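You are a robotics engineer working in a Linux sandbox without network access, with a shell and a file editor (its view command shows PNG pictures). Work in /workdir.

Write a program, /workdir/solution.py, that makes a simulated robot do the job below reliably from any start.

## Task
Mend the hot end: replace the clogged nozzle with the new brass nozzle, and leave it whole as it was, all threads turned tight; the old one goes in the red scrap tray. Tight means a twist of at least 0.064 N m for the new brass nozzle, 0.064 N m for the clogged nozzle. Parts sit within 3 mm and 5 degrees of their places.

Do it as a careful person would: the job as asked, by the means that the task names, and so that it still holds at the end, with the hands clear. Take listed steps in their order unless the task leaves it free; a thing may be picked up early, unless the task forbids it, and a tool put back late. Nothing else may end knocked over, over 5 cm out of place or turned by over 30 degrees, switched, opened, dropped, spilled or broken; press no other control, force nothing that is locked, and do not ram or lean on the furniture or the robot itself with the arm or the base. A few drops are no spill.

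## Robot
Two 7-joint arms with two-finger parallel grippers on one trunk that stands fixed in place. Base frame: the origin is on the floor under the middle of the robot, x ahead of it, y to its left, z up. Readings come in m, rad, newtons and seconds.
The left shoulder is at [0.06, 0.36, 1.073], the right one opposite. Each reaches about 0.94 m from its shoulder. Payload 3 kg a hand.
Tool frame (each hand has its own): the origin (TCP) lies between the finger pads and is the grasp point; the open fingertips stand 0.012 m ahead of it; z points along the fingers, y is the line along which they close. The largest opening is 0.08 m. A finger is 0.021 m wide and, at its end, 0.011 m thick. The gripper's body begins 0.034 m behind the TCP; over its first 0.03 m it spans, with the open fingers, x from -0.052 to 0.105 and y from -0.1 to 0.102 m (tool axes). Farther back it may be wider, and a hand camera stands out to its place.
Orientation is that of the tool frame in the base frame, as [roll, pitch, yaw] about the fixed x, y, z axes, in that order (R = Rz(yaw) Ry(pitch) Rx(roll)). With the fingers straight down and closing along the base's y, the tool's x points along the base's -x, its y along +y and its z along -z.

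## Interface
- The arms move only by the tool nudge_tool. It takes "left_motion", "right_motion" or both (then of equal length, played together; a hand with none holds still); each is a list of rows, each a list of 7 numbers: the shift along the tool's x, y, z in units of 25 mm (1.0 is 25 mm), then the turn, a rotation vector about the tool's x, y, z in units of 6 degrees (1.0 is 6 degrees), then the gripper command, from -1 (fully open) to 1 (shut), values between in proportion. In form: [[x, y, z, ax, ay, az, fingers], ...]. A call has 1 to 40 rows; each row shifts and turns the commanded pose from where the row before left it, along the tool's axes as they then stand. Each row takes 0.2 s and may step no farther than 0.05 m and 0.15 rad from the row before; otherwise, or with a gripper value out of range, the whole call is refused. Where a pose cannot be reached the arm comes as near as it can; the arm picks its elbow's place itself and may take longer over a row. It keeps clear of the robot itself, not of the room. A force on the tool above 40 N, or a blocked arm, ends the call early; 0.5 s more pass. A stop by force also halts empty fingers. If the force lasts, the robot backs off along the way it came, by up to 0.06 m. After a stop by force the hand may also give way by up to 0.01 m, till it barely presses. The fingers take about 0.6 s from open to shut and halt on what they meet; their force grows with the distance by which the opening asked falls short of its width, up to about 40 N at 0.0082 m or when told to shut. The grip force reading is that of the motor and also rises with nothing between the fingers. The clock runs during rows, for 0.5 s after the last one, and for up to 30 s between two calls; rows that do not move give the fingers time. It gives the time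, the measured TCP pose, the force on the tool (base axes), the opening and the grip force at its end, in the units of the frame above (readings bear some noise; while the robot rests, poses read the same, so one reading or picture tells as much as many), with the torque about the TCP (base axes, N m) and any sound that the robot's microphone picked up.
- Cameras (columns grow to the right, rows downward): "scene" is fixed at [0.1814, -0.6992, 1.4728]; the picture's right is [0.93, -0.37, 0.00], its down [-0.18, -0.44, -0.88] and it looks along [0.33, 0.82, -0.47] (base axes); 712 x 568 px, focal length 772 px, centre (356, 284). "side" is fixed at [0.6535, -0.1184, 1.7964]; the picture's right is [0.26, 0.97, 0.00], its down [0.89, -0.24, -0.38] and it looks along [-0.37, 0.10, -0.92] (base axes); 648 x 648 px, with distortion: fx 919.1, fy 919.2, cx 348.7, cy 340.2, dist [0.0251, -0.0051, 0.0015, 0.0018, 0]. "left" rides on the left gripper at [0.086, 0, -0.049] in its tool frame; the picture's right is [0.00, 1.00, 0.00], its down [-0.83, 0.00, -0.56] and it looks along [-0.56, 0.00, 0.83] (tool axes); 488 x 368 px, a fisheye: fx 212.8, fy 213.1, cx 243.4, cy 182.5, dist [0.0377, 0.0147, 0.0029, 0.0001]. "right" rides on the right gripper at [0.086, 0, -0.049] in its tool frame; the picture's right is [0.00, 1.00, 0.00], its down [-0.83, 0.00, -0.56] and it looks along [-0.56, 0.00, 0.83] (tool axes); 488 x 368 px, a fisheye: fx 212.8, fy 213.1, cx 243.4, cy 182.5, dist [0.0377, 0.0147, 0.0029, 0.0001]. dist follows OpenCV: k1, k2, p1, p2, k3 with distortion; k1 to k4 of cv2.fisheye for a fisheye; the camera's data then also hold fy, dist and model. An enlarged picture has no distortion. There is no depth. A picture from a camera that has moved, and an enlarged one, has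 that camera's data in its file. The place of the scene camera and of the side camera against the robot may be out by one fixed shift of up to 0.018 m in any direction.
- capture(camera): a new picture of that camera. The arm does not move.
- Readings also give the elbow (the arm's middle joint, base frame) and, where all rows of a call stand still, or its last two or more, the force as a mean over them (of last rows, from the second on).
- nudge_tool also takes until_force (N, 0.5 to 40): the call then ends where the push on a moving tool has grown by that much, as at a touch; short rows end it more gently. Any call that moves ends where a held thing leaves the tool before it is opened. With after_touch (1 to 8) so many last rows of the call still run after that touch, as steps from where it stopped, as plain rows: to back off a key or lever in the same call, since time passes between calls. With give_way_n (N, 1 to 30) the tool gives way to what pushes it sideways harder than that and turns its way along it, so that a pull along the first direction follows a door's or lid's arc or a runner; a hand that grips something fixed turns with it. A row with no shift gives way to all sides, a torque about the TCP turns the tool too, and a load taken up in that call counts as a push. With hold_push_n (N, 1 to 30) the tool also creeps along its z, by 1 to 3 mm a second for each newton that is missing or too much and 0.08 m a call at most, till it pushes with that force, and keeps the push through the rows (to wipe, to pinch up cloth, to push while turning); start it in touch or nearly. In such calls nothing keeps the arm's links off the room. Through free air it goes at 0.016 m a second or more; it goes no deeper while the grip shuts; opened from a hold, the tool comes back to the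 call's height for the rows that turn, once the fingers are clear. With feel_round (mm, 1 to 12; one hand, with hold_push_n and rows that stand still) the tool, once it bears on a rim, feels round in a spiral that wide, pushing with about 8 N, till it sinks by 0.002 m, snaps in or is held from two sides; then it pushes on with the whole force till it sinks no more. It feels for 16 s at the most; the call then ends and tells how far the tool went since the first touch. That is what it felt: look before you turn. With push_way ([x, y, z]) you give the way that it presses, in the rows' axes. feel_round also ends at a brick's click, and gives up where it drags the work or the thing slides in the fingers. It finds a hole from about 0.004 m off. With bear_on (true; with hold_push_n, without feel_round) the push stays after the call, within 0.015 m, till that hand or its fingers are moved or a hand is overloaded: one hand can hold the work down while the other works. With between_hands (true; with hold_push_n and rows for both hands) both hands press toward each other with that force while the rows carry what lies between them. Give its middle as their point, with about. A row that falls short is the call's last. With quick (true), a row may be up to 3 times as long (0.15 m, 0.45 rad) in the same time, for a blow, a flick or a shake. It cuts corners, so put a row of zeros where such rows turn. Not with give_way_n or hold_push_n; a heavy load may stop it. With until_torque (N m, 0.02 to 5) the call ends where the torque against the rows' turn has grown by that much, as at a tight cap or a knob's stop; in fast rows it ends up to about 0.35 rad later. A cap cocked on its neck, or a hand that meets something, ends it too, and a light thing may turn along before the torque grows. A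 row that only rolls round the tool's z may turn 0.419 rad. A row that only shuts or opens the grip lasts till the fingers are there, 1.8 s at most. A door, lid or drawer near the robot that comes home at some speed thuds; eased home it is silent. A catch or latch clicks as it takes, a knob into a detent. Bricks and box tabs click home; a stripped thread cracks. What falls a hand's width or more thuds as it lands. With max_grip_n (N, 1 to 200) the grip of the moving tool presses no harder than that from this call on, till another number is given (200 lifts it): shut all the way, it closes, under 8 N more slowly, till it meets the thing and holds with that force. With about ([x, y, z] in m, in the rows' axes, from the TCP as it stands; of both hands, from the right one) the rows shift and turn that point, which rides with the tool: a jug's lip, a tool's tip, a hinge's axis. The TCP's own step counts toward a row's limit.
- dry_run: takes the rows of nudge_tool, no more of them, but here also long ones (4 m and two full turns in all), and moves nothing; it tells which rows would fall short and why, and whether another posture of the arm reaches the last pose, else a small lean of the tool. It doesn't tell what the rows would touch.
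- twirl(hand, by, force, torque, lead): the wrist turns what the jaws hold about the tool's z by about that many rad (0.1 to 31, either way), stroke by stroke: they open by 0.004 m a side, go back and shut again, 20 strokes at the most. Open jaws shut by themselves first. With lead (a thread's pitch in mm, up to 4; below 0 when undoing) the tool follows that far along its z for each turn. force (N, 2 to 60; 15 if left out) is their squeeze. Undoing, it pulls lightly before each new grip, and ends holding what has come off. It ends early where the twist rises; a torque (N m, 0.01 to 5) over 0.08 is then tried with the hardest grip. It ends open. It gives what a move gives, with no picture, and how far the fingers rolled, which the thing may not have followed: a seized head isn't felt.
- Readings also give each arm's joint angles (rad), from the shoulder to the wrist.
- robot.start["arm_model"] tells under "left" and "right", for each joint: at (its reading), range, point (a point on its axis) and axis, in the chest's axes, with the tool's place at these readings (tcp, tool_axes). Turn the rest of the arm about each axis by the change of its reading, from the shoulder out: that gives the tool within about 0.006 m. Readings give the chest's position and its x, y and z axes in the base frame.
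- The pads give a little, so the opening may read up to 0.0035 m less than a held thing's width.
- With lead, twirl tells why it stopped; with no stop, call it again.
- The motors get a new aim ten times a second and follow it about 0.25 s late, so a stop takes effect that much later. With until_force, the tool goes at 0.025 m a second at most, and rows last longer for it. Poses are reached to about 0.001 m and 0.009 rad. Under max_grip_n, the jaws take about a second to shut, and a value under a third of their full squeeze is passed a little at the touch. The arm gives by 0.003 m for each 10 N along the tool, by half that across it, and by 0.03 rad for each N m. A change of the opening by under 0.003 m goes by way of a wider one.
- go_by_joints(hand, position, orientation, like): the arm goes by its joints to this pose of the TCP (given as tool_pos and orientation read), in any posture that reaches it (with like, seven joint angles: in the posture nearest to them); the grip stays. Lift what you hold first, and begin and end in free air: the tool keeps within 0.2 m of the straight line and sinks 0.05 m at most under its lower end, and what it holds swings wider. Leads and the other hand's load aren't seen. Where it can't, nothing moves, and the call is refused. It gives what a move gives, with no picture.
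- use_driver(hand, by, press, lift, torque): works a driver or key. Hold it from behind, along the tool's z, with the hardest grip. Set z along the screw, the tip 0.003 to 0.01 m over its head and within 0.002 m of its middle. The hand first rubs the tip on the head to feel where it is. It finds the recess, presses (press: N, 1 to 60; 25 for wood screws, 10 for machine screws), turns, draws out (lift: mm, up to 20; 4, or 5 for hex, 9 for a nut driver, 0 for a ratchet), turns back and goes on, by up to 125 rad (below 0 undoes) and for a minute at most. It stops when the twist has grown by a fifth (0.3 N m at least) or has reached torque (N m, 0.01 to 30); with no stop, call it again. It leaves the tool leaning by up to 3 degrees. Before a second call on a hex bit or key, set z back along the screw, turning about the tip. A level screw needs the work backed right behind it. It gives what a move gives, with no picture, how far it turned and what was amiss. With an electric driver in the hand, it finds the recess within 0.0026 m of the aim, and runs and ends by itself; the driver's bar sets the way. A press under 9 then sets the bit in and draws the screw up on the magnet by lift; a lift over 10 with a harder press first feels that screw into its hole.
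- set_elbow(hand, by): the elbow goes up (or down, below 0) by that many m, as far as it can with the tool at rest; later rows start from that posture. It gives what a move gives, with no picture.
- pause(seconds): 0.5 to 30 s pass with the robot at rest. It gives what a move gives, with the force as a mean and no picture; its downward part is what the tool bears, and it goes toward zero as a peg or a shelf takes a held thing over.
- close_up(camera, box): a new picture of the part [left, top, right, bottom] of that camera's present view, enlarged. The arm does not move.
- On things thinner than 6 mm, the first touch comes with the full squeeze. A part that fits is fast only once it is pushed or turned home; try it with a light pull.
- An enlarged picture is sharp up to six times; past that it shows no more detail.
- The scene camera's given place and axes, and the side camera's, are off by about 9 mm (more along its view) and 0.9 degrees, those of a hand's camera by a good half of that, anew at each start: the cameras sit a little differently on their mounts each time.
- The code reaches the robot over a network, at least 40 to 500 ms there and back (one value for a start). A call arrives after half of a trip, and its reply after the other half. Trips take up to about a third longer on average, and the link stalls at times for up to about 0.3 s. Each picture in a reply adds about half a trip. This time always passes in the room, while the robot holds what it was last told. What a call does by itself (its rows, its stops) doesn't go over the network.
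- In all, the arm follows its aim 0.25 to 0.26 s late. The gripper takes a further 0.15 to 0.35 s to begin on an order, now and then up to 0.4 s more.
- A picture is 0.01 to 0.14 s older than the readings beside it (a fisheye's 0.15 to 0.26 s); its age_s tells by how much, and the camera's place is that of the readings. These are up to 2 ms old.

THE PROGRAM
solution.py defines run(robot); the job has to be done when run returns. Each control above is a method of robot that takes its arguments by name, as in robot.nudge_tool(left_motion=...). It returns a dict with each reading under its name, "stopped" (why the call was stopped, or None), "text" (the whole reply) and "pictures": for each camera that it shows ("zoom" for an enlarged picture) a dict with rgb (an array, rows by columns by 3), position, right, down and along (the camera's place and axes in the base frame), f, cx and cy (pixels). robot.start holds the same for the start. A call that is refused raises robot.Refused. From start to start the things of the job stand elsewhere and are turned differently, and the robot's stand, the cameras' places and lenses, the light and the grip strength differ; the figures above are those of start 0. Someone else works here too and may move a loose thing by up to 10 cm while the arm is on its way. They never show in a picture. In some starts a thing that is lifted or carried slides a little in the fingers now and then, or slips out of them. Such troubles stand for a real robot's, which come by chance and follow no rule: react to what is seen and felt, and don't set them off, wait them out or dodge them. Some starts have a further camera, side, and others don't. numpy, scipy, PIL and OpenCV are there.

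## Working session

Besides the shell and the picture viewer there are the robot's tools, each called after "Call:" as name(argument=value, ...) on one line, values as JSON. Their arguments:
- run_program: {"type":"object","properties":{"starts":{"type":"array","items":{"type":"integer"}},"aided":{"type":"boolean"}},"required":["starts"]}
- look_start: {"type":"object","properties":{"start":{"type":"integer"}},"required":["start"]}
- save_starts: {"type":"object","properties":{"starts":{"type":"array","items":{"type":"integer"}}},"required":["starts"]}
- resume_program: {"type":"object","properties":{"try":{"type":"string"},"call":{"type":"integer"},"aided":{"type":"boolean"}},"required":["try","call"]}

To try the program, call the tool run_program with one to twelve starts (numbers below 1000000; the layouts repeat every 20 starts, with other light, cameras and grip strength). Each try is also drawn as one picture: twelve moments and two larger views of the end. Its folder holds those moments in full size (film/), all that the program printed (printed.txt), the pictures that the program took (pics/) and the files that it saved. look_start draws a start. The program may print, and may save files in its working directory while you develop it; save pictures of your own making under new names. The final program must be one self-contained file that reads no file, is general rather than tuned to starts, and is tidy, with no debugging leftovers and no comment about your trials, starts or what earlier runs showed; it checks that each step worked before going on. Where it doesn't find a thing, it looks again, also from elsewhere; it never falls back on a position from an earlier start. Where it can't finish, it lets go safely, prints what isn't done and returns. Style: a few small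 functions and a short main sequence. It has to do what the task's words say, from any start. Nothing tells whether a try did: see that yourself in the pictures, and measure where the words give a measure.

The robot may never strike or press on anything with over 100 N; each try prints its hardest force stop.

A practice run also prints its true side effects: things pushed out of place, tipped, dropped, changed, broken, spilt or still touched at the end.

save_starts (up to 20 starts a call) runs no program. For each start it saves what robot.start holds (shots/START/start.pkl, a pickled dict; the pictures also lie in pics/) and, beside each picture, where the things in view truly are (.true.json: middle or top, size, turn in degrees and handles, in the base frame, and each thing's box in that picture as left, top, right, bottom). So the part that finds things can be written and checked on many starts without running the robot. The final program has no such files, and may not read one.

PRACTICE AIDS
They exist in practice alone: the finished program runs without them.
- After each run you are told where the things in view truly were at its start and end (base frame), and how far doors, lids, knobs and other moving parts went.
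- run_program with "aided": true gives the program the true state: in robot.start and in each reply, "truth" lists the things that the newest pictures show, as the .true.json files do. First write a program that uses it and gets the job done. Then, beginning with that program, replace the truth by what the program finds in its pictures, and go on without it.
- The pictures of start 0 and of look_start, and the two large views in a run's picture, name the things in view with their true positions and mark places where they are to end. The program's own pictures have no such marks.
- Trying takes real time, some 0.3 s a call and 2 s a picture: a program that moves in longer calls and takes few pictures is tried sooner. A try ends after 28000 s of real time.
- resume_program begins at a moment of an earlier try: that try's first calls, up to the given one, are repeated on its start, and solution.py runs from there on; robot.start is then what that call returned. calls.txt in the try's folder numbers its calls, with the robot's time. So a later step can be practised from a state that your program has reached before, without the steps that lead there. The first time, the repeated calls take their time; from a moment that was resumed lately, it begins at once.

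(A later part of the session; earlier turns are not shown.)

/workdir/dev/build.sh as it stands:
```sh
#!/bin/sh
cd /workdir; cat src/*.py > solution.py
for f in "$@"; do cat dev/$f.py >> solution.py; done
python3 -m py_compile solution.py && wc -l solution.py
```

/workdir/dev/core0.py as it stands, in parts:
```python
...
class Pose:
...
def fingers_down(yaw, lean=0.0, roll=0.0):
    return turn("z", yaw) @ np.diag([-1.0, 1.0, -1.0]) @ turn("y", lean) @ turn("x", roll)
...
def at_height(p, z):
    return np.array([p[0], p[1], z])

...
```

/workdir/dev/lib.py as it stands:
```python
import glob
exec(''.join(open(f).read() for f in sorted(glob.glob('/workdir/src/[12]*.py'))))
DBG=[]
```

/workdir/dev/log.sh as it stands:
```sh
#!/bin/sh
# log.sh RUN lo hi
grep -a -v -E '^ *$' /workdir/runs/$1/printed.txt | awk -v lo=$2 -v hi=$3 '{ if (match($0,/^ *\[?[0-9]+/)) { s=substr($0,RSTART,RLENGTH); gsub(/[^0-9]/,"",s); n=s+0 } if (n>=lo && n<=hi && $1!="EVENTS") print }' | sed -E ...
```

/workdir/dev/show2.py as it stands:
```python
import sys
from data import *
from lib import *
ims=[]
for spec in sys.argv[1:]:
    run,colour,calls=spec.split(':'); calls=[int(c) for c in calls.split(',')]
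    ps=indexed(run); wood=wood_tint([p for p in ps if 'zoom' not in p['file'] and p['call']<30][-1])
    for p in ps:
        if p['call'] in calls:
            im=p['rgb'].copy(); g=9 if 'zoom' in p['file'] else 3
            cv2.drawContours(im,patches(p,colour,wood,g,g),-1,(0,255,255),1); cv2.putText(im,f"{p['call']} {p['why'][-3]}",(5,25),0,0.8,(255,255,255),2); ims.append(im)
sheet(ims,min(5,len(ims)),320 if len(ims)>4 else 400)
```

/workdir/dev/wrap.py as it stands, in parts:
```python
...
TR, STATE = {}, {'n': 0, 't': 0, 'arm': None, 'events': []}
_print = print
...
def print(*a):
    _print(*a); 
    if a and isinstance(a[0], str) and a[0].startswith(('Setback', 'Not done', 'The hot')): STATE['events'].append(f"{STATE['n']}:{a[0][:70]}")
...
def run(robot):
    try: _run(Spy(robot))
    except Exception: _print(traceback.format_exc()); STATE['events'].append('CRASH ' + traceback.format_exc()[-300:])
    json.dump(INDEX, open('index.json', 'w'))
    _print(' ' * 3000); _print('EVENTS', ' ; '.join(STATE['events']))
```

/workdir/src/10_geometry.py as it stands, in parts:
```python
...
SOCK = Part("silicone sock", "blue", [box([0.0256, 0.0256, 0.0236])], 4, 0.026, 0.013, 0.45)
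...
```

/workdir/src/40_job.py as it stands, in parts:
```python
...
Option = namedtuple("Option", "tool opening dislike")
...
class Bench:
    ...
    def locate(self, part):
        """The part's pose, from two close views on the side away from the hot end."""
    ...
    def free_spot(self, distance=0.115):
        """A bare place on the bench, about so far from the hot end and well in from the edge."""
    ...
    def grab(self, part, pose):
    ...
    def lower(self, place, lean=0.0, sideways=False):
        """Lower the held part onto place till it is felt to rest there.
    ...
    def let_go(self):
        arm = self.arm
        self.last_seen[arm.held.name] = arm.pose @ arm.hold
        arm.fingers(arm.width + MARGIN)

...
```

```bash
cd /workdir; cat > solution.py <<'E'
import numpy as np
def run(robot):
    hand=min(('left','right'),key=lambda h: robot.start[h+'_tool_pos'][2])
    print('twirl said:',robot.start['stopped'])
    def go(rows): return robot.nudge_tool(**{hand+'_motion':rows},max_grip_n=200)
    def tz(g,n=4): return np.mean([go([[0,0,0,0,0,0,g]])[hand+'_wrist_torque'][2] for _ in range(n)])
    g=1-robot.start[hand+'_gripper_width']/0.04
    zero=tz(g,8)
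    go([[0,0,0,0,0,0,1]]*6)
    out=[round(tz(1)-zero,3)]
    for k in range(14):
        r=go([[0,0,0,0,0,-0.25,1]]); out.append(round(tz(1,3)-zero,3))
    print('torque while undoing by 1.5 deg steps:',[float(o) for o in out])
E
```

```text
(no output)
```

Call:
resume_program(try="033_start141", call=120)

```text
start 141: the program ran to its end; ended at 520 s after 69 calls; force stops 0; side effects: he nozzle is still touched; picture: runs/034_start141/film.png
truly, at the start (base frame, m): new brass nozzle middle [0.274, 0.036, 0.913], turned -84.0 degrees; silicone sock middle [0.335, 0.06, 0.972], turned -90.0 degrees; clogged nozzle middle [0.335, 0.06, 0.976], turned -90.0 degrees; scrap top [0.335, -0.09, 0.904], turned -90.0 degrees; sanding block middle [0.535, 0.265, 0.914], turned -18.0 degrees; printed box cover middle [0.54, 0.14, 0.907], turned -99.0 degrees; sponge middle [0.56, 0.375, 0.916]; printed test pin middle [0.67, 0.235, 0.925], turned -90.0 degrees; nozzle holder middle [0.325, 0.195, 0.907], turned -90.0 degrees; peeled brim middle [0.635, 0.126, 0.9], turned 40.0 degrees; filament end middle [0.5, 0.435, 0.901], turned -90.0 degrees; printed fit gauge middle [0.7, 0.3, 0.914], turned -70.0 degrees; red scrap tray middle [0.335, -0.09, 0.911], turned -90.0 degrees; sample tray middle [0.76, -0.04, 0.914], turned -90.0 degrees; bed glue tin middle [0.72, 0.41, 0.91], turned -114.0 degrees
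truly, at the end (base frame, m): new brass nozzle middle [0.335, 0.06, 0.976], turned -33.0 degrees; silicone sock middle [0.451, 0.06, 0.912], turned 75.0 degrees; clogged nozzle middle [0.335, -0.088, 0.917], turned -91.0 degrees; scrap top [0.335, -0.09, 0.904], turned -90.0 degrees; nozzle holder middle [0.325, 0.195, 0.907], turned -90.0 degrees; red scrap tray middle [0.335, -0.09, 0.911], turned -90.0 degrees; printed box cover middle [0.54, 0.14, 0.907], turned -99.0 degrees; sanding block middle [0.535, 0.265, 0.914], turned -18.0 degrees; peeled brim middle [0.635, 0.126, 0.9], turned 40.0 degrees; printed test pin middle [0.67, 0.235, 0.925], turned -90.0 degrees; sponge middle [0.56, 0.375, 0.916]; spare build plate middle [0.59, 0.54, 0.902], turned -83.0 degrees; printed fit gauge middle [0.7, 0.3, 0.914], turned -70.0 degrees; sample tray middle [0.76, -0.04, 0.914], turned -90.0 degrees
twirl said: the twist at the wrist rose to the torque asked for
torque while undoing by 1.5 deg steps: [0.03, -0.07, -0.09, -0.08, -0.077, -0.043, -0.067, -0.07, -0.053, -0.047, -0.04, -0.04, -0.023, -0.01, -0.023]
```

Call:
resume_program(try="033_start135", call=122)

```text
start 135: the program ran to its end; ended at 502 s after 69 calls; force stops 0; side effects: he nozzle is still touched; picture: runs/035_start135/film.png
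truly, at the start (base frame, m): new brass nozzle middle [0.342, 0.28, 0.913], turned 140.0 degrees; silicone sock middle [0.385, 0.06, 0.972], turned -90.0 degrees; clogged nozzle middle [0.385, 0.06, 0.976], turned -90.0 degrees; scrap top [0.473, 0.084, 0.904], turned -4.0 degrees; filament end middle [0.55, 0.435, 0.901], turned -90.0 degrees; sponge middle [0.61, 0.375, 0.916]; spare build plate middle [0.64, 0.54, 0.902], turned -83.0 degrees; sanding block middle [0.585, 0.265, 0.914], turned -18.0 degrees; nozzle holder middle [0.375, 0.195, 0.907], turned -90.0 degrees; bed glue tin middle [0.77, 0.41, 0.91], turned -114.0 degrees; felt dauber middle [0.785, 0.5, 0.935], turned -90.0 degrees; printed fit gauge middle [0.75, 0.3, 0.914], turned -70.0 degrees; printed test pin middle [0.72, 0.235, 0.925], turned -90.0 degrees; red scrap tray middle [0.473, 0.084, 0.911], turned -4.0 degrees; printed box cover middle [0.59, 0.14, 0.907], turned -99.0 degrees; sample tray middle [0.81, -0.04, 0.914], turned -90.0 degrees
truly, at the end (base frame, m): new brass nozzle middle [0.385, 0.06, 0.976], turned 173.0 degrees; silicone sock middle [0.451, -0.035, 0.912], turned 15.0 degrees; clogged nozzle middle [0.475, 0.084, 0.917], turned -35.0 degrees; scrap top [0.473, 0.084, 0.904], turned -4.0 degrees; red scrap tray middle [0.473, 0.084, 0.911], turned -4.0 degrees; nozzle holder middle [0.375, 0.195, 0.907], turned -90.0 degrees; printed box cover middle [0.59, 0.14, 0.907], turned -99.0 degrees; sanding block middle [0.585, 0.265, 0.914], turned -18.0 degrees; peeled brim middle [0.685, 0.126, 0.9], turned 40.0 degrees; printed test pin middle [0.72, 0.235, 0.925], turned -90.0 degrees; sponge middle [0.61, 0.375, 0.916]; filament end middle [0.55, 0.435,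 0.901], turned -90.0 degrees; printed fit gauge middle [0.75, 0.3, 0.914], turned -70.0 degrees; sample tray middle [0.81, -0.04, 0.914], turned -90.0 degrees; spare build plate middle [0.64, 0.54, 0.902], turned -83.0 degrees
twirl said: the twist at the wrist rose to the torque asked for
torque while undoing by 1.5 deg steps: [-0.009, -0.068, -0.075, -0.075, -0.088, -0.081, -0.081, -0.031, -0.025, -0.058, -0.031, -0.041, -0.028, -0.035, -0.028]
```

Call:
resume_program(try="033_start139", call=111)

```text
start 139: the program ran to its end; ended at 468 s after 69 calls; force stops 0; side effects: he nozzle is still touched; picture: runs/036_start139/film.png
truly, at the start (base frame, m): new brass nozzle middle [0.456, 0.026, 0.919], turned -85.0 degrees; silicone sock middle [0.435, 0.06, 0.972], turned -90.0 degrees; clogged nozzle middle [0.435, 0.06, 0.976], turned -90.0 degrees; scrap top [0.435, -0.09, 0.904], turned -90.0 degrees; sanding block middle [0.635, 0.265, 0.914], turned -18.0 degrees; nozzle holder middle [0.425, 0.195, 0.907], turned -90.0 degrees; printed box cover middle [0.64, 0.14, 0.907], turned -99.0 degrees; red scrap tray middle [0.435, -0.09, 0.911], turned -90.0 degrees; sponge middle [0.66, 0.375, 0.916]; printed test pin middle [0.77, 0.235, 0.925], turned -90.0 degrees; peeled brim middle [0.735, 0.126, 0.9], turned 40.0 degrees; printed fit gauge middle [0.8, 0.3, 0.914], turned -70.0 degrees; bed glue tin middle [0.82, 0.41, 0.91], turned -114.0 degrees
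truly, at the end (base frame, m): new brass nozzle middle [0.435, 0.06, 0.976], turned -108.0 degrees; silicone sock middle [0.548, 0.06, 0.912], turned 105.0 degrees; clogged nozzle middle [0.435, -0.092, 0.917], turned -149.0 degrees; scrap top [0.435, -0.09, 0.904], turned -90.0 degrees; nozzle holder middle [0.425, 0.195, 0.907], turned -90.0 degrees; red scrap tray middle [0.435, -0.09, 0.911], turned -90.0 degrees; printed box cover middle [0.64, 0.14, 0.907], turned -99.0 degrees; sanding block middle [0.635, 0.265, 0.914], turned -18.0 degrees; peeled brim middle [0.735, 0.126, 0.9], turned 40.0 degrees; printed test pin middle [0.77, 0.235, 0.925], turned -90.0 degrees; sponge middle [0.66, 0.375, 0.916]; printed fit gauge middle [0.8, 0.3, 0.914], turned -70.0 degrees; sample tray middle [0.86, -0.04, 0.914], turned -90.0 degrees
twirl said: the twist at the wrist rose to the torque asked for
torque while undoing by 1.5 deg steps: [-0.04, -0.052, -0.092, -0.068, -0.072, -0.058, -0.058, -0.058, -0.068, -0.028, -0.065, -0.045, -0.042, -0.015, -0.018]
```

```bash
cd /workdir; cat > solution.py <<'E'
import numpy as np
def run(robot):
    hand=min(('left','right'),key=lambda h: robot.start[h+'_tool_pos'][2])
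    way=1 if robot.start['time']>300 else -1
    def go(rows): return robot.nudge_tool(**{hand+'_motion':rows},max_grip_n=200)
    def tz(g,n=4): return np.mean([go([[0,0,0,0,0,0,g]])[hand+'_wrist_torque'][2] for _ in range(n)])
    g=1-robot.start[hand+'_gripper_width']/0.04
    zero=tz(g,12)
    go([[0,0,0,0,0,0,1]]*8)
    out=[round(tz(1)-zero,3)]
    for k in range(6 if way>0 else 12):
        r=go([[0,0,0,0,0,way*0.25,1]]); out.append(round(tz(1,6)-zero,3))
    print('way',way,'grip',r[hand+'_gripper_force'],[float(o) for o in out])
E
```

```text
(no output)
```

Call:
resume_program(try="033_start141", call=120)

```text
start 141: the program ran to its end; ended at 510 s after 59 calls; force stops 0; side effects: he nozzle is still touched; picture: runs/037_start141/film.png
truly, at the start (base frame, m): new brass nozzle middle [0.274, 0.036, 0.913], turned -84.0 degrees; silicone sock middle [0.335, 0.06, 0.972], turned -90.0 degrees; clogged nozzle middle [0.335, 0.06, 0.976], turned -90.0 degrees; scrap top [0.335, -0.09, 0.904], turned -90.0 degrees; sanding block middle [0.535, 0.265, 0.914], turned -18.0 degrees; printed box cover middle [0.54, 0.14, 0.907], turned -99.0 degrees; sponge middle [0.56, 0.375, 0.916]; printed test pin middle [0.67, 0.235, 0.925], turned -90.0 degrees; nozzle holder middle [0.325, 0.195, 0.907], turned -90.0 degrees; peeled brim middle [0.635, 0.126, 0.9], turned 40.0 degrees; filament end middle [0.5, 0.435, 0.901], turned -90.0 degrees; printed fit gauge middle [0.7, 0.3, 0.914], turned -70.0 degrees; red scrap tray middle [0.335, -0.09, 0.911], turned -90.0 degrees; sample tray middle [0.76, -0.04, 0.914], turned -90.0 degrees; bed glue tin middle [0.72, 0.41, 0.91], turned -114.0 degrees
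truly, at the end (base frame, m): new brass nozzle middle [0.335, 0.06, 0.976], turned -55.0 degrees; silicone sock middle [0.451, 0.06, 0.912], turned 75.0 degrees; clogged nozzle middle [0.335, -0.088, 0.917], turned -91.0 degrees; scrap top [0.335, -0.09, 0.904], turned -90.0 degrees; nozzle holder middle [0.325, 0.195, 0.907], turned -90.0 degrees; red scrap tray middle [0.335, -0.09, 0.911], turned -90.0 degrees; printed box cover middle [0.54, 0.14, 0.907], turned -99.0 degrees; sanding block middle [0.535, 0.265, 0.914], turned -18.0 degrees; peeled brim middle [0.635, 0.126, 0.9], turned 40.0 degrees; printed test pin middle [0.67, 0.235, 0.925], turned -90.0 degrees; sponge middle [0.56, 0.375, 0.916]; spare build plate middle [0.59, 0.54, 0.902], turned -83.0 degrees; printed fit gauge middle [0.7, 0.3, 0.914], turned -70.0 degrees; sample tray middle [0.76, -0.04, 0.914], turned -90.0 degrees
way 1 grip 42.2 [0.002, 0.07, 0.11, 0.123, 0.133, 0.078, 0.147]
```

Call:
resume_program(try="033_start139", call=111)

```text
start 139: the program ran to its end; ended at 460 s after 59 calls; force stops 0; side effects: he nozzle is still touched; picture: runs/038_start139/film.png
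truly, at the start (base frame, m): new brass nozzle middle [0.456, 0.026, 0.919], turned -85.0 degrees; silicone sock middle [0.435, 0.06, 0.972], turned -90.0 degrees; clogged nozzle middle [0.435, 0.06, 0.976], turned -90.0 degrees; scrap top [0.435, -0.09, 0.904], turned -90.0 degrees; sanding block middle [0.635, 0.265, 0.914], turned -18.0 degrees; nozzle holder middle [0.425, 0.195, 0.907], turned -90.0 degrees; printed box cover middle [0.64, 0.14, 0.907], turned -99.0 degrees; red scrap tray middle [0.435, -0.09, 0.911], turned -90.0 degrees; sponge middle [0.66, 0.375, 0.916]; printed test pin middle [0.77, 0.235, 0.925], turned -90.0 degrees; peeled brim middle [0.735, 0.126, 0.9], turned 40.0 degrees; printed fit gauge middle [0.8, 0.3, 0.914], turned -70.0 degrees; bed glue tin middle [0.82, 0.41, 0.91], turned -114.0 degrees
truly, at the end (base frame, m): new brass nozzle middle [0.435, 0.06, 0.976], turned -128.0 degrees; silicone sock middle [0.548, 0.06, 0.912], turned 105.0 degrees; clogged nozzle middle [0.435, -0.092, 0.917], turned -149.0 degrees; scrap top [0.435, -0.09, 0.904], turned -90.0 degrees; nozzle holder middle [0.425, 0.195, 0.907], turned -90.0 degrees; red scrap tray middle [0.435, -0.09, 0.911], turned -90.0 degrees; printed box cover middle [0.64, 0.14, 0.907], turned -99.0 degrees; sanding block middle [0.635, 0.265, 0.914], turned -18.0 degrees; peeled brim middle [0.735, 0.126, 0.9], turned 40.0 degrees; printed test pin middle [0.77, 0.235, 0.925], turned -90.0 degrees; sponge middle [0.66, 0.375, 0.916]; printed fit gauge middle [0.8, 0.3, 0.914], turned -70.0 degrees; sample tray middle [0.86, -0.04, 0.914], turned -90.0 degrees
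way 1 grip 47.8 [-0.025, 0.059, 0.128, 0.119, 0.057, 0.047, 0.011]
```

Call:
resume_program(try="033_start139", call=58)

```text
start 139: the program ran to its end; ended at 187 s after 101 calls; force stops 0; side effects: he clogged is still touched; picture: runs/039_start139/film.png
truly, at the start (base frame, m): new brass nozzle middle [0.456, 0.026, 0.919], turned -85.0 degrees; silicone sock middle [0.435, 0.06, 0.972], turned -90.0 degrees; clogged nozzle middle [0.435, 0.06, 0.976], turned -90.0 degrees; scrap top [0.435, -0.09, 0.904], turned -90.0 degrees; sanding block middle [0.635, 0.265, 0.914], turned -18.0 degrees; nozzle holder middle [0.425, 0.195, 0.907], turned -90.0 degrees; printed box cover middle [0.64, 0.14, 0.907], turned -99.0 degrees; red scrap tray middle [0.435, -0.09, 0.911], turned -90.0 degrees; sponge middle [0.66, 0.375, 0.916]; printed test pin middle [0.77, 0.235, 0.925], turned -90.0 degrees; peeled brim middle [0.735, 0.126, 0.9], turned 40.0 degrees; printed fit gauge middle [0.8, 0.3, 0.914], turned -70.0 degrees; bed glue tin middle [0.82, 0.41, 0.91], turned -114.0 degrees
truly, at the end (base frame, m): new brass nozzle middle [0.456, 0.026, 0.919], turned -85.0 degrees; silicone sock middle [0.548, 0.06, 0.912], turned 105.0 degrees; clogged nozzle middle [0.435, 0.06, 0.976], turned -73.0 degrees; scrap top [0.435, -0.09, 0.904], turned -90.0 degrees; nozzle holder middle [0.425, 0.195, 0.907], turned -90.0 degrees; red scrap tray middle [0.435, -0.09, 0.911], turned -90.0 degrees; printed box cover middle [0.64, 0.14, 0.907], turned -99.0 degrees; sanding block middle [0.635, 0.265, 0.914], turned -18.0 degrees; peeled brim middle [0.735, 0.126, 0.9], turned 40.0 degrees; printed test pin middle [0.77, 0.235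, 0.925], turned -90.0 degrees; sponge middle [0.66, 0.375, 0.916]; printed fit gauge middle [0.8, 0.3, 0.914], turned -70.0 degrees; sample tray middle [0.86, -0.04, 0.914], turned -90.0 degrees
way -1 grip 48.0 [0.012, -0.111, -0.104, -0.106, -0.089, -0.094, -0.078, -0.072, -0.069, -0.066, -0.073, -0.054, -0.059]
```

```bash
cd /workdir; dev/build.sh; dev/log.sh 032_start45 218 262 210 | grep -a -v "rest1\|dry" | grep -a "fit\|Setback\|hold" | cut -c1-190
```

```text
953 solution.py
219 629.5 [0.5479 0.1129 1.0173] yaw -164 lean 0 w 0.0001 hold [-0. -0. 6.1] true [-43.8 -0.9 104.2] tilt 90 stopped in row 8 (right hand): the held thing left the tool
Setback: the silicone sock slipped out of the fingers
 [228] fit silicone sock q 0.94 [0.5058 0.1012 0.9121] tilt 90 head -163 yaw -163.2 err [-0.2 0.2 -0.9] (true tilt 90 yaw 107.0)
 [233] fit silicone sock q 0.95 [0.5056 0.1014 0.9123] tilt 90 head -163 yaw 16.8 err [-0.4 0.4 -0.7] (true tilt 90 yaw 107.0)
 [235] fit silicone sock q 0.91 [0.5056 0.1015 0.9123] tilt 90 head -163 yaw 16.8 err [-0.4 0.5 -0.7] (true tilt 90 yaw 107.0)
238 664.3 [0.5052 0.1004 1.0209] yaw -163 lean -10 w 0.0257 hold [1.4 0. 7.8] true [1.8 0.6 6.7] tilt 90 
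239 669.8 [0.5347 0.0056 1.0215] yaw 45 lean -10 w 0.0257 hold [1.4 0. 7.8] true [2.1 0.1 6.2] tilt 90 
240 671.6 [0.5362 0.0071 0.9456] yaw 45 lean -10 w 0.0257 hold [1.4 0. 7.8] true [1.9 0. 9.4] tilt 90 
241 673.9 [0.5349 0.0038 0.9224] yaw 45 lean -10 w 0.0257 {'until_force': 3} hold [1.4 0. 7.8] true [ 2.1 -0.6 9.2] tilt 90 stopped in row 4 (right hand): the force on the tool changed by as
Setback: the silicone sock had to be laid better first
 [252] fit silicone sock q 0.96 [0.5347 0.0047 0.9122] tilt 90 head 45 yaw 44.6 err [-0.3 0.7 -0.8] (true tilt 90 yaw -45.0)
 [257] fit silicone sock q 0.94 [0.5344 0.0047 0.9124] tilt 90 head 45 yaw -135.4 err [-0.6 0.7 -0.6] (true tilt 90 yaw -45.0)
 [260] fit silicone sock q 0.83 [0.5345 0.0048 0.9123] tilt 90 head 45 yaw -135.4 err [-0.5 0.8 -0.7] (true tilt 90 yaw -45.0)
```

```bash
cd /workdir; cat > dev/flip.py <<'E'

# ======== development: the sock is turned upside down before it goes back; the nozzle steps are skipped
_grasps = grasps
def _flipping(part, pose):
    for o in _grasps(part, pose):
        held = o.tool.R.T @ pose.R
        if abs(np.arctan2(o.tool.R[2, 0], -o.tool.R[2, 2]) - np.radians(40)) < 0.02 and np.abs(held[1]).max() > 0.99 and abs(held[1, 2]) < 0.2:
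            p = at_height(pose.p, pose.p[2] + 0.006)
            yield Option(Pose(p, o.tool.R), o.opening, 30 * (fingers_down(0, -0.35) @ held)[2, 2])
def unscrew_old_nozzle(bench):
    global grasps
    for _ in range(4):
        pose = bench.locate(SOCK)
        _print('FLIP true tilt', TR[SOCK.name]['tilt'], 'seen', pose.R[2, 2].round(2))
        if TR[SOCK.name]['tilt'] > 150: STATE['events'].append('upside down'); return
        grasps = _flipping
        try: bench.grab(SOCK, pose)
        finally: grasps = _grasps
        bench.lower(bench.free_spot(0.145), -0.35, sideways=True); bench.let_go()
def scrap_old_nozzle(bench): pass
def screw_in_new_nozzle(bench): pass
E
sed -i "s/_print(' ' \* 3000); /_print(' ' * 2200); /" dev/wrap.py; dev/build.sh wrap flip
```

```text
1033 solution.py
```

Call:
run_program(starts=[60,61,73,78], aided=true)

```text
start 60: the program ran to its end; ended at 238 s after 143 calls; force stops 0; side effects: none; picture: runs/040_start60/film.png
truly, at the start (base frame, m): new brass nozzle middle [0.41, -0.084, 0.913], turned -115.0 degrees; silicone sock middle [0.485, 0.01, 0.972], turned -90.0 degrees; clogged nozzle middle [0.485, 0.01, 0.976], turned -90.0 degrees; scrap top [0.485, -0.14, 0.904], turned -90.0 degrees; red scrap tray middle [0.485, -0.14, 0.911], turned -90.0 degrees; nozzle holder middle [0.475, 0.145, 0.907], turned -90.0 degrees; sanding block middle [0.685, 0.215, 0.914], turned -18.0 degrees; printed box cover middle [0.69, 0.09, 0.907], turned -99.0 degrees; sponge middle [0.71, 0.325, 0.916]; printed test pin middle [0.82, 0.185, 0.925], turned -90.0 degrees; peeled brim middle [0.785, 0.076, 0.9], turned 40.0 degrees; printed fit gauge middle [0.85, 0.25, 0.914], turned -70.0 degrees
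truly, at the end (base frame, m): new brass nozzle middle [0.41, -0.084, 0.913], turned -115.0 degrees; silicone sock middle [0.485, 0.01, 0.972], turned 90.0 degrees; clogged nozzle middle [0.485, 0.01, 0.976], turned -90.0 degrees; scrap top [0.485, -0.14, 0.904], turned -90.0 degrees
0.0087 1.3028] yaw 78 lean 0 w 0.0378  
143  238.0 nudge [ 0.4391 -0.5606  1.3039] yaw 0 lean -0 w 0.0378  
The hot end is mended.
                                                                                                                                                                                                                                                                                                                                                                                                                                                                                                                                                                                                                                                                                                                                                                                                                                                                                                                                                                                                                                                                                                                                                                                                                                                                                                                                                                                                                                                                                                                                                                                                                                                                                                                                                                                                                                                                                                                                                                                                                                                            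                                                                                                                                                                                                                            
EVENTS 73:Setback: the silicone sock slipped out of the fingers ; upside down ; 107:Setback: the silicone sock had to be laid better first ; 143:The hot end is mended.

start 61: the program ran to its end; ended at 309 s after 192 calls; force stops 0; side effects: none; picture: runs/040_start61/film.png
truly, at the start (base frame, m): new brass nozzle middle [0.274, 0.036, 0.913], turned -84.0 degrees; silicone sock middle [0.335, 0.06, 0.972], turned -90.0 degrees; clogged nozzle middle [0.335, 0.06, 0.976], turned -90.0 degrees; scrap top [0.335, -0.09, 0.904], turned -90.0 degrees; sponge middle [0.56, 0.375, 0.916]; sanding block middle [0.535, 0.265, 0.914], turned -18.0 degrees; printed test pin middle [0.67, 0.235, 0.925], turned -90.0 degrees; printed fit gauge middle [0.7, 0.3, 0.914], turned -70.0 degrees; filament end middle [0.499, 0.435, 0.901], turned -90.0 degrees; bed glue tin middle [0.72, 0.41, 0.91], turned -114.0 degrees; red scrap tray middle [0.335, -0.09, 0.911], turned -90.0 degrees; printed box cover middle [0.54, 0.14, 0.907], turned -99.0 degrees; felt dauber middle [0.735, 0.5, 0.935], turned -90.0 degrees; peeled brim middle [0.635, 0.126, 0.9], turned 40.0 degrees; spare build plate middle [0.59, 0.54, 0.902], turned -83.0 degrees; glue tin lid middle [0.79, 0.35, 0.904], turned -90.0 degrees
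truly, at the end (base frame, m): new brass nozzle middle [0.274, 0.036, 0.913], turned -84.0 degrees; silicone sock middle [0.335, 0.06, 0.972], turned 90.0 degrees; clogged nozzle middle [0.335, 0.06, 0.976], turned -90.0 degrees; scrap top [0.336, -0.087, 0.904], turned -91.0 degrees; filament end middle [0.499, 0.435, 0.901], turned -90.0 degrees; spare build plate middle [0.59, 0.54, 0.902], turned -83.0 degrees; sponge middle [0.56, 0.375, 0.916]
 0.0598 1.3061] yaw -85 lean -0 w 0.0379  
192  308.9 nudge [0.4433 0.5587 1.3013] yaw 0 lean 0 w 0.0379  
The hot end is mended.
                                                                                                                                                                                                                                                                                                                                                                                                                                                                                                                                                                                                                                                                                                                                                                                                                                                                                                                                                                                                                                                                                                                                                                                                                                                                                                                                                                                                                                                                                                                                                                                                                                                                                                                                                                                                                                                                                    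                                                                                                                                                                                                                                                                                                                                                                                                    
EVENTS upside down ; 147:Setback: the silicone sock had to be laid better first ; 178:Setback: the silicone sock does not go into its place ; 192:The hot end is mended.

start 73: the program ran to its end; ended at 223 s after 104 calls; force stops 0; side effects: none; picture: runs/040_start73/film.png
truly, at the start (base frame, m): new brass nozzle middle [0.425, -0.107, 0.913], turned -151.0 degrees; silicone sock middle [0.335, -0.09, 0.972], turned -90.0 degrees; clogged nozzle middle [0.335, -0.09, 0.976], turned -90.0 degrees; scrap top [0.412, 0.012, 0.904], turned 100.0 degrees; nozzle holder middle [0.325, 0.045, 0.907], turned -90.0 degrees; red scrap tray middle [0.412, 0.012, 0.911], turned 100.0 degrees; sanding block middle [0.535, 0.115, 0.914], turned -18.0 degrees; printed box cover middle [0.54, -0.01, 0.907], turned -99.0 degrees; sponge middle [0.56, 0.225, 0.916]; filament end middle [0.499, 0.285, 0.901], turned -90.0 degrees; peeled brim middle [0.635, -0.024, 0.9], turned 40.0 degrees; printed test pin middle [0.67, 0.085, 0.925], turned -90.0 degrees
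truly, at the end (base frame, m): new brass nozzle middle [0.425, -0.107, 0.913], turned -151.0 degrees; silicone sock middle [0.335, -0.09, 0.972], turned -90.0 degrees; clogged nozzle middle [0.335, -0.09, 0.976], turned -90.0 degrees; scrap top [0.412, 0.012, 0.904], turned 100.0 degrees
                                                                                                                                                                                                                                                                                                                                                                                                                                                                                                                                                                                                                                                                                                                                                                                                                                                                                                                                                                                                                                                                                                                                                                                                                                                                                                                                                                                                                                                                                                                                                                                                                                                                                                                                                                                                                                                                                                                                                                        
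EVENTS 21:Setback: the silicone sock is not where it was ; 30:Setback: the silicone sock is not where it was ; 39:Setback: the silicone sock is not where it was ; 48:Setback: the silicone sock is not where it was ; 57:Setback: the silicone sock is not where it was ; 66:Setback: the silicone sock is not where it was ; 75:Setback: the silicone sock is not where it was ; 84:Setback: the silicone sock is not where it was ; 93:Setback: the silicone sock is not where it was ; 102:Setback: the silicone sock is not where it was ; 104:Not done: measure hot end, take sock off, unscrew old nozzle, scrap ol

start 78: the program ran to its end; ended at 268 s after 163 calls; force stops 0; side effects: none; picture: runs/040_start78/film.png
truly, at the start (base frame, m): new brass nozzle middle [0.459, 0.128, 0.913], turned 4.0 degrees; silicone sock middle [0.385, 0.06, 0.972], turned -90.0 degrees; clogged nozzle middle [0.385, 0.06, 0.976], turned -90.0 degrees; scrap top [0.471, 0.011, 0.904], turned 47.0 degrees; sponge middle [0.61, 0.375, 0.916]; filament end middle [0.549, 0.435, 0.901], turned -90.0 degrees; sanding block middle [0.585, 0.265, 0.914], turned -18.0 degrees; red scrap tray middle [0.471, 0.011, 0.911], turned 47.0 degrees; spare build plate middle [0.64, 0.54, 0.902], turned -83.0 degrees; printed test pin middle [0.72, 0.235, 0.925], turned -90.0 degrees; printed fit gauge middle [0.75, 0.3, 0.914], turned -70.0 degrees; bed glue tin middle [0.77, 0.41, 0.91], turned -114.0 degrees; nozzle holder middle [0.375, 0.195, 0.907], turned -90.0 degrees; felt dauber middle [0.785, 0.5, 0.935], turned -90.0 degrees; printed box cover middle [0.59, 0.14, 0.907], turned -99.0 degrees; peeled brim middle [0.685, 0.126, 0.9], turned 40.0 degrees
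truly, at the end (base frame, m): 
                                                                                                                                                                                                                                                                                                                                                                                                                                                                                                                                                                                                                                                                                                                                                                                                                                                                                                                                                                                                                                                                                                                                                                                                                                                                                                                                                                                                                                                                                                                                                                                                                                                                                                                                                                                                                                                            
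EVENTS 66:Setback: the silicone sock has moved ; upside down ; 153:Setback: the silicone sock finds no rest there ; 153:Setback: the hand finds no room around the silicone sock ; 153:Setback: the hand finds no room around the silicone sock ; 153:Setback: the hand finds no room around the silicone sock ; 153:Setback: the hand finds no room around the silicone sock ; 153:Setback: the hand finds no room around the silicone sock ; 153:Setback: the hand finds no room around the silicone sock ; 153:Setback: the hand finds no room around the silicone sock ; 153:Setback: the hand finds no room around the silicone sock ; 153:Setback: the hand finds no room around the silicone sock ; 163:Not done: put sock back
```

```bash
cd /workdir; dev/log.sh 040_start73 0 31 200; cd dev; python3 show2.py 040_start73:blue:3,4,13,14,15,16,17,19,21
```

```text
 1 1.3 [ 0.404 -0.3242 1.3028] yaw 0 lean 0 w 0.08 
 2 3.9 [ 0.441 -0.5606 1.3019] yaw 0 lean 0 w 0.08 
 3 5.7 [0.4205 0.0004 1.1505] yaw 0 lean -0 w 0.08 
 [5] rest1 silicone sock q 0.89 [ 0.3225 -0.0894 0.9834] tilt 1 head 150 yaw 0.3 err [-12.5 0.6 11.4] (true tilt 0 yaw -90.0)
 6 8.1 [0.4205 0.0006 1.1618] yaw 0 lean -0 w 0.08 
 [9] rest1 new brass nozzle q 0.89 [ 0.4119 -0.1083 0.9203] tilt 0 head 0 yaw -0.0 err [-13.1 -1.3 7.3] (true tilt 0 yaw -151.0)
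 10 10.8 [0.4205 0.0006 1.1617] yaw 0 lean -0 w 0.08 
 [12] rest1 scrap tray q 0.82 [0.3998 0.0116 0.9192] tilt 0 head 168 yaw 100.4 err [-12.2 -0.4 8.2] (true tilt 0 yaw 100.0)
 13 14.0 [ 0.322 -0.0899 1.1614] yaw 0 lean -0 w 0.08 
 [15] rest1 silicone sock q 0.95 [ 0.3216 -0.0901 0.9826] tilt 0 head 137 yaw -0.1 err [-13.4 -0.1 10.6] (true tilt 0 yaw -90.0)
 16 19.0 [ 0.3216 -0.09 1.0827] yaw -97 lean 0 w 0.08 
 [17] fit silicone sock q 0.95 [ 0.3372 -0.0765 0.982 ] tilt 0 head 137 yaw 0.2 err [ 2.2 13.5 10. ] (true tilt 0 yaw -90.0)
 18 22.4 [ 0.2547 -0.05 1.0431] yaw -160 lean 0 w 0.08 
 [19] fit silicone sock q 0.20 [ 0.342 -0.0692 1.0022] tilt 0 head 137 yaw 0.3 err [ 7. 20.8 30.2] (true tilt 0 yaw -90.0)
 20 26.4 [ 0.3099 -0.1017 1.0361] yaw 137 lean -0 w 0.08 
Setback: the silicone sock is not where it was
 22 34.7 [ 0.3223 -0.0904 1.1609] yaw 0 lean -0 w 0.08 
 [24] rest1 silicone sock q 0.96 [ 0.3214 -0.09 0.9831] tilt 0 head 128 yaw 0.0 err [-13.6 0. 11.1] (true tilt 0 yaw -90.0)
 25 39.6 [ 0.3209 -0.0905 1.0833] yaw -97 lean -0 w 0.08 
 [26] fit silicone sock q 0.95 [ 0.337 -0.0764 0.982 ] tilt 0 head 128 yaw 0.1 err [ 2. 13.6 10. ] (true tilt 0 yaw -90.0)
 27 43.1 [ 0.2542 -0.0503 1.0432] yaw -160 lean 0 w 0.08 
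 [28] fit silicone sock q 0.11 [ 0.3402 -0.0686 1.0033] tilt 0 head 133 yaw 5.2 err [ 5.2 21.4 31.3] (true tilt 0 yaw -90.0)
 29 47.1 [ 0.3108 -0.1016 1.0356] yaw 137 lean 0 w 0.08 
Setback: the silicone sock is not where it was
 31 55.3 [ 0.3208 -0.0903 1.1611] yaw -0 lean -0 w 0.08 
```

View /workdir/m.png

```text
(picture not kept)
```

```bash
cd /workdir; dev/log.sh 040_start78 130 163 230 | grep -a -v "no room"
```

```text
130 203.2 [0.5037 0.158 1.1502] yaw 0 lean -0 w 0.0379 
 [132] rest1 silicone sock q 0.98 [0.5033 0.1581 0.9108] tilt 0 head -78 yaw 45.0 err [ 0.3 -0.9 -1.2] (true tilt 180 yaw 45.0)
133 207.6 [0.5031 0.157 1.0112] yaw -100 lean 0 w 0.0379 
136 211.4 [0.5026 0.1596 1.0136] yaw -180 lean 0 w 0.0379 
 [138] rest2 silicone sock q 0.89 [0.5032 0.1585 0.9123] tilt 0 head 59 yaw 44.9 err [ 0.2 -0.5 0.3] (true tilt 180 yaw 45.0)
 [138] fit silicone sock q 0.89 [0.5032 0.1585 0.9123] tilt 180 head -120 yaw -135.1 err [ 0.2 -0.5 0.3] (true tilt 180 yaw 45.0)
140 213.8 [0.5026 0.1596 1.0136] yaw -180 lean 0 w 0.0379 g200 
141 216.7 [0.5033 0.158 1.0141] yaw -135 lean -20 w 0.0379 
142 218.2 [0.5031 0.1576 0.9514] yaw -135 lean -20 w 0.0379 
 [143] fit silicone sock q 0.90 [0.5033 0.1583 0.9124] tilt 180 head -120 yaw 44.9 err [ 0.3 -0.7 0.4] (true tilt 180 yaw 45.0)
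144 220.3 [0.5029 0.1604 0.9216] yaw -135 lean -20 w 0.0379 {'until_force': 3} 
145 221.6 [0.5039 0.1582 0.9215] yaw -135 lean -20 w 0.0379 
146 222.9 [0.5029 0.1584 0.9215] yaw -135 lean -20 w 0.0379 
 [147] fit silicone sock q 0.84 [0.5031 0.1584 0.9124] tilt 180 head -120 yaw 44.9 err [ 0.1 -0.6 0.4] (true tilt 180 yaw 45.0)
148 225.3 [0.5029 0.1583 0.9214] yaw -135 lean -20 w 0.0256 g30 
150 227.9 [0.5032 0.1561 1.021 ] yaw -135 lean -20 w 0.0256 hold [3.4 0. 8.4] true [ 4.5 -0.1 9. ] tilt 180 
151 233.8 [0.4524 0.1871 1.0201] yaw -30 lean 50 w 0.0256 hold [3.4 0. 8.4] true [4.6 0. 8.8] tilt 110 
152 235.4 [0.4519 0.1849 0.9458] yaw -30 lean 50 w 0.0256 hold [3.4 0. 8.4] true [3.9 0.5 9. ] tilt 110 
153 237.1 [0.4523 0.184 0.93 ] yaw -30 lean 50 w 0.0256 {'until_force': 3} hold [3.4 0. 8.4] true [4.7 0.2 8.7] tilt 110 stopped in row 3 (left hand): the force on the tool changed by as much as was asked
Setback: the silicone sock finds no rest there
154 240.2 [0.4514 0.1855 1.0241] yaw -30 lean 50 w 0.0256 hold [3.4 0. 8.4] true [ 4.5 -0.3 8.6] tilt 110 
155 243.5 [0.3851 0.0599 1.0281] yaw 0 lean 0 w 0.0256 hold [3.4 0. 8.4] true [4.1 0.1 9.1] tilt 160 
158 251.6 [ 0.3875 -0.0536 1.0264] yaw 120 lean 0 w 0.0256 hold [3.4 0. 8.4] true [ 4.2 -0.5 8.4] tilt 160 
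159 253.3 [ 0.3881 -0.0533 0.9487] yaw 120 lean -0 w 0.0256 hold [3.4 0. 8.4] true [4.2 0.2 8.7] tilt 160 
160 255.3 [ 0.3883 -0.0525 0.9243] yaw 120 lean -0 w 0.0256 {'until_force': 3} hold [3.4 0. 8.4] true [3.9 0.3 8.3] tilt 160 stopped in row 4 (left hand): the force on the tool changed by as much as was asked
161 256.8 [ 0.3883 -0.0525 0.9242] yaw 120 lean -0 w 0.0373 g200 
162 260.1 [ 0.3894 -0.0495 1.3002] yaw 120 lean -0 w 0.0373 
163 267.8 [0.4378 0.5588 1.3034] yaw 0 lean 0 w 0.0373 
Not done: put sock back
```

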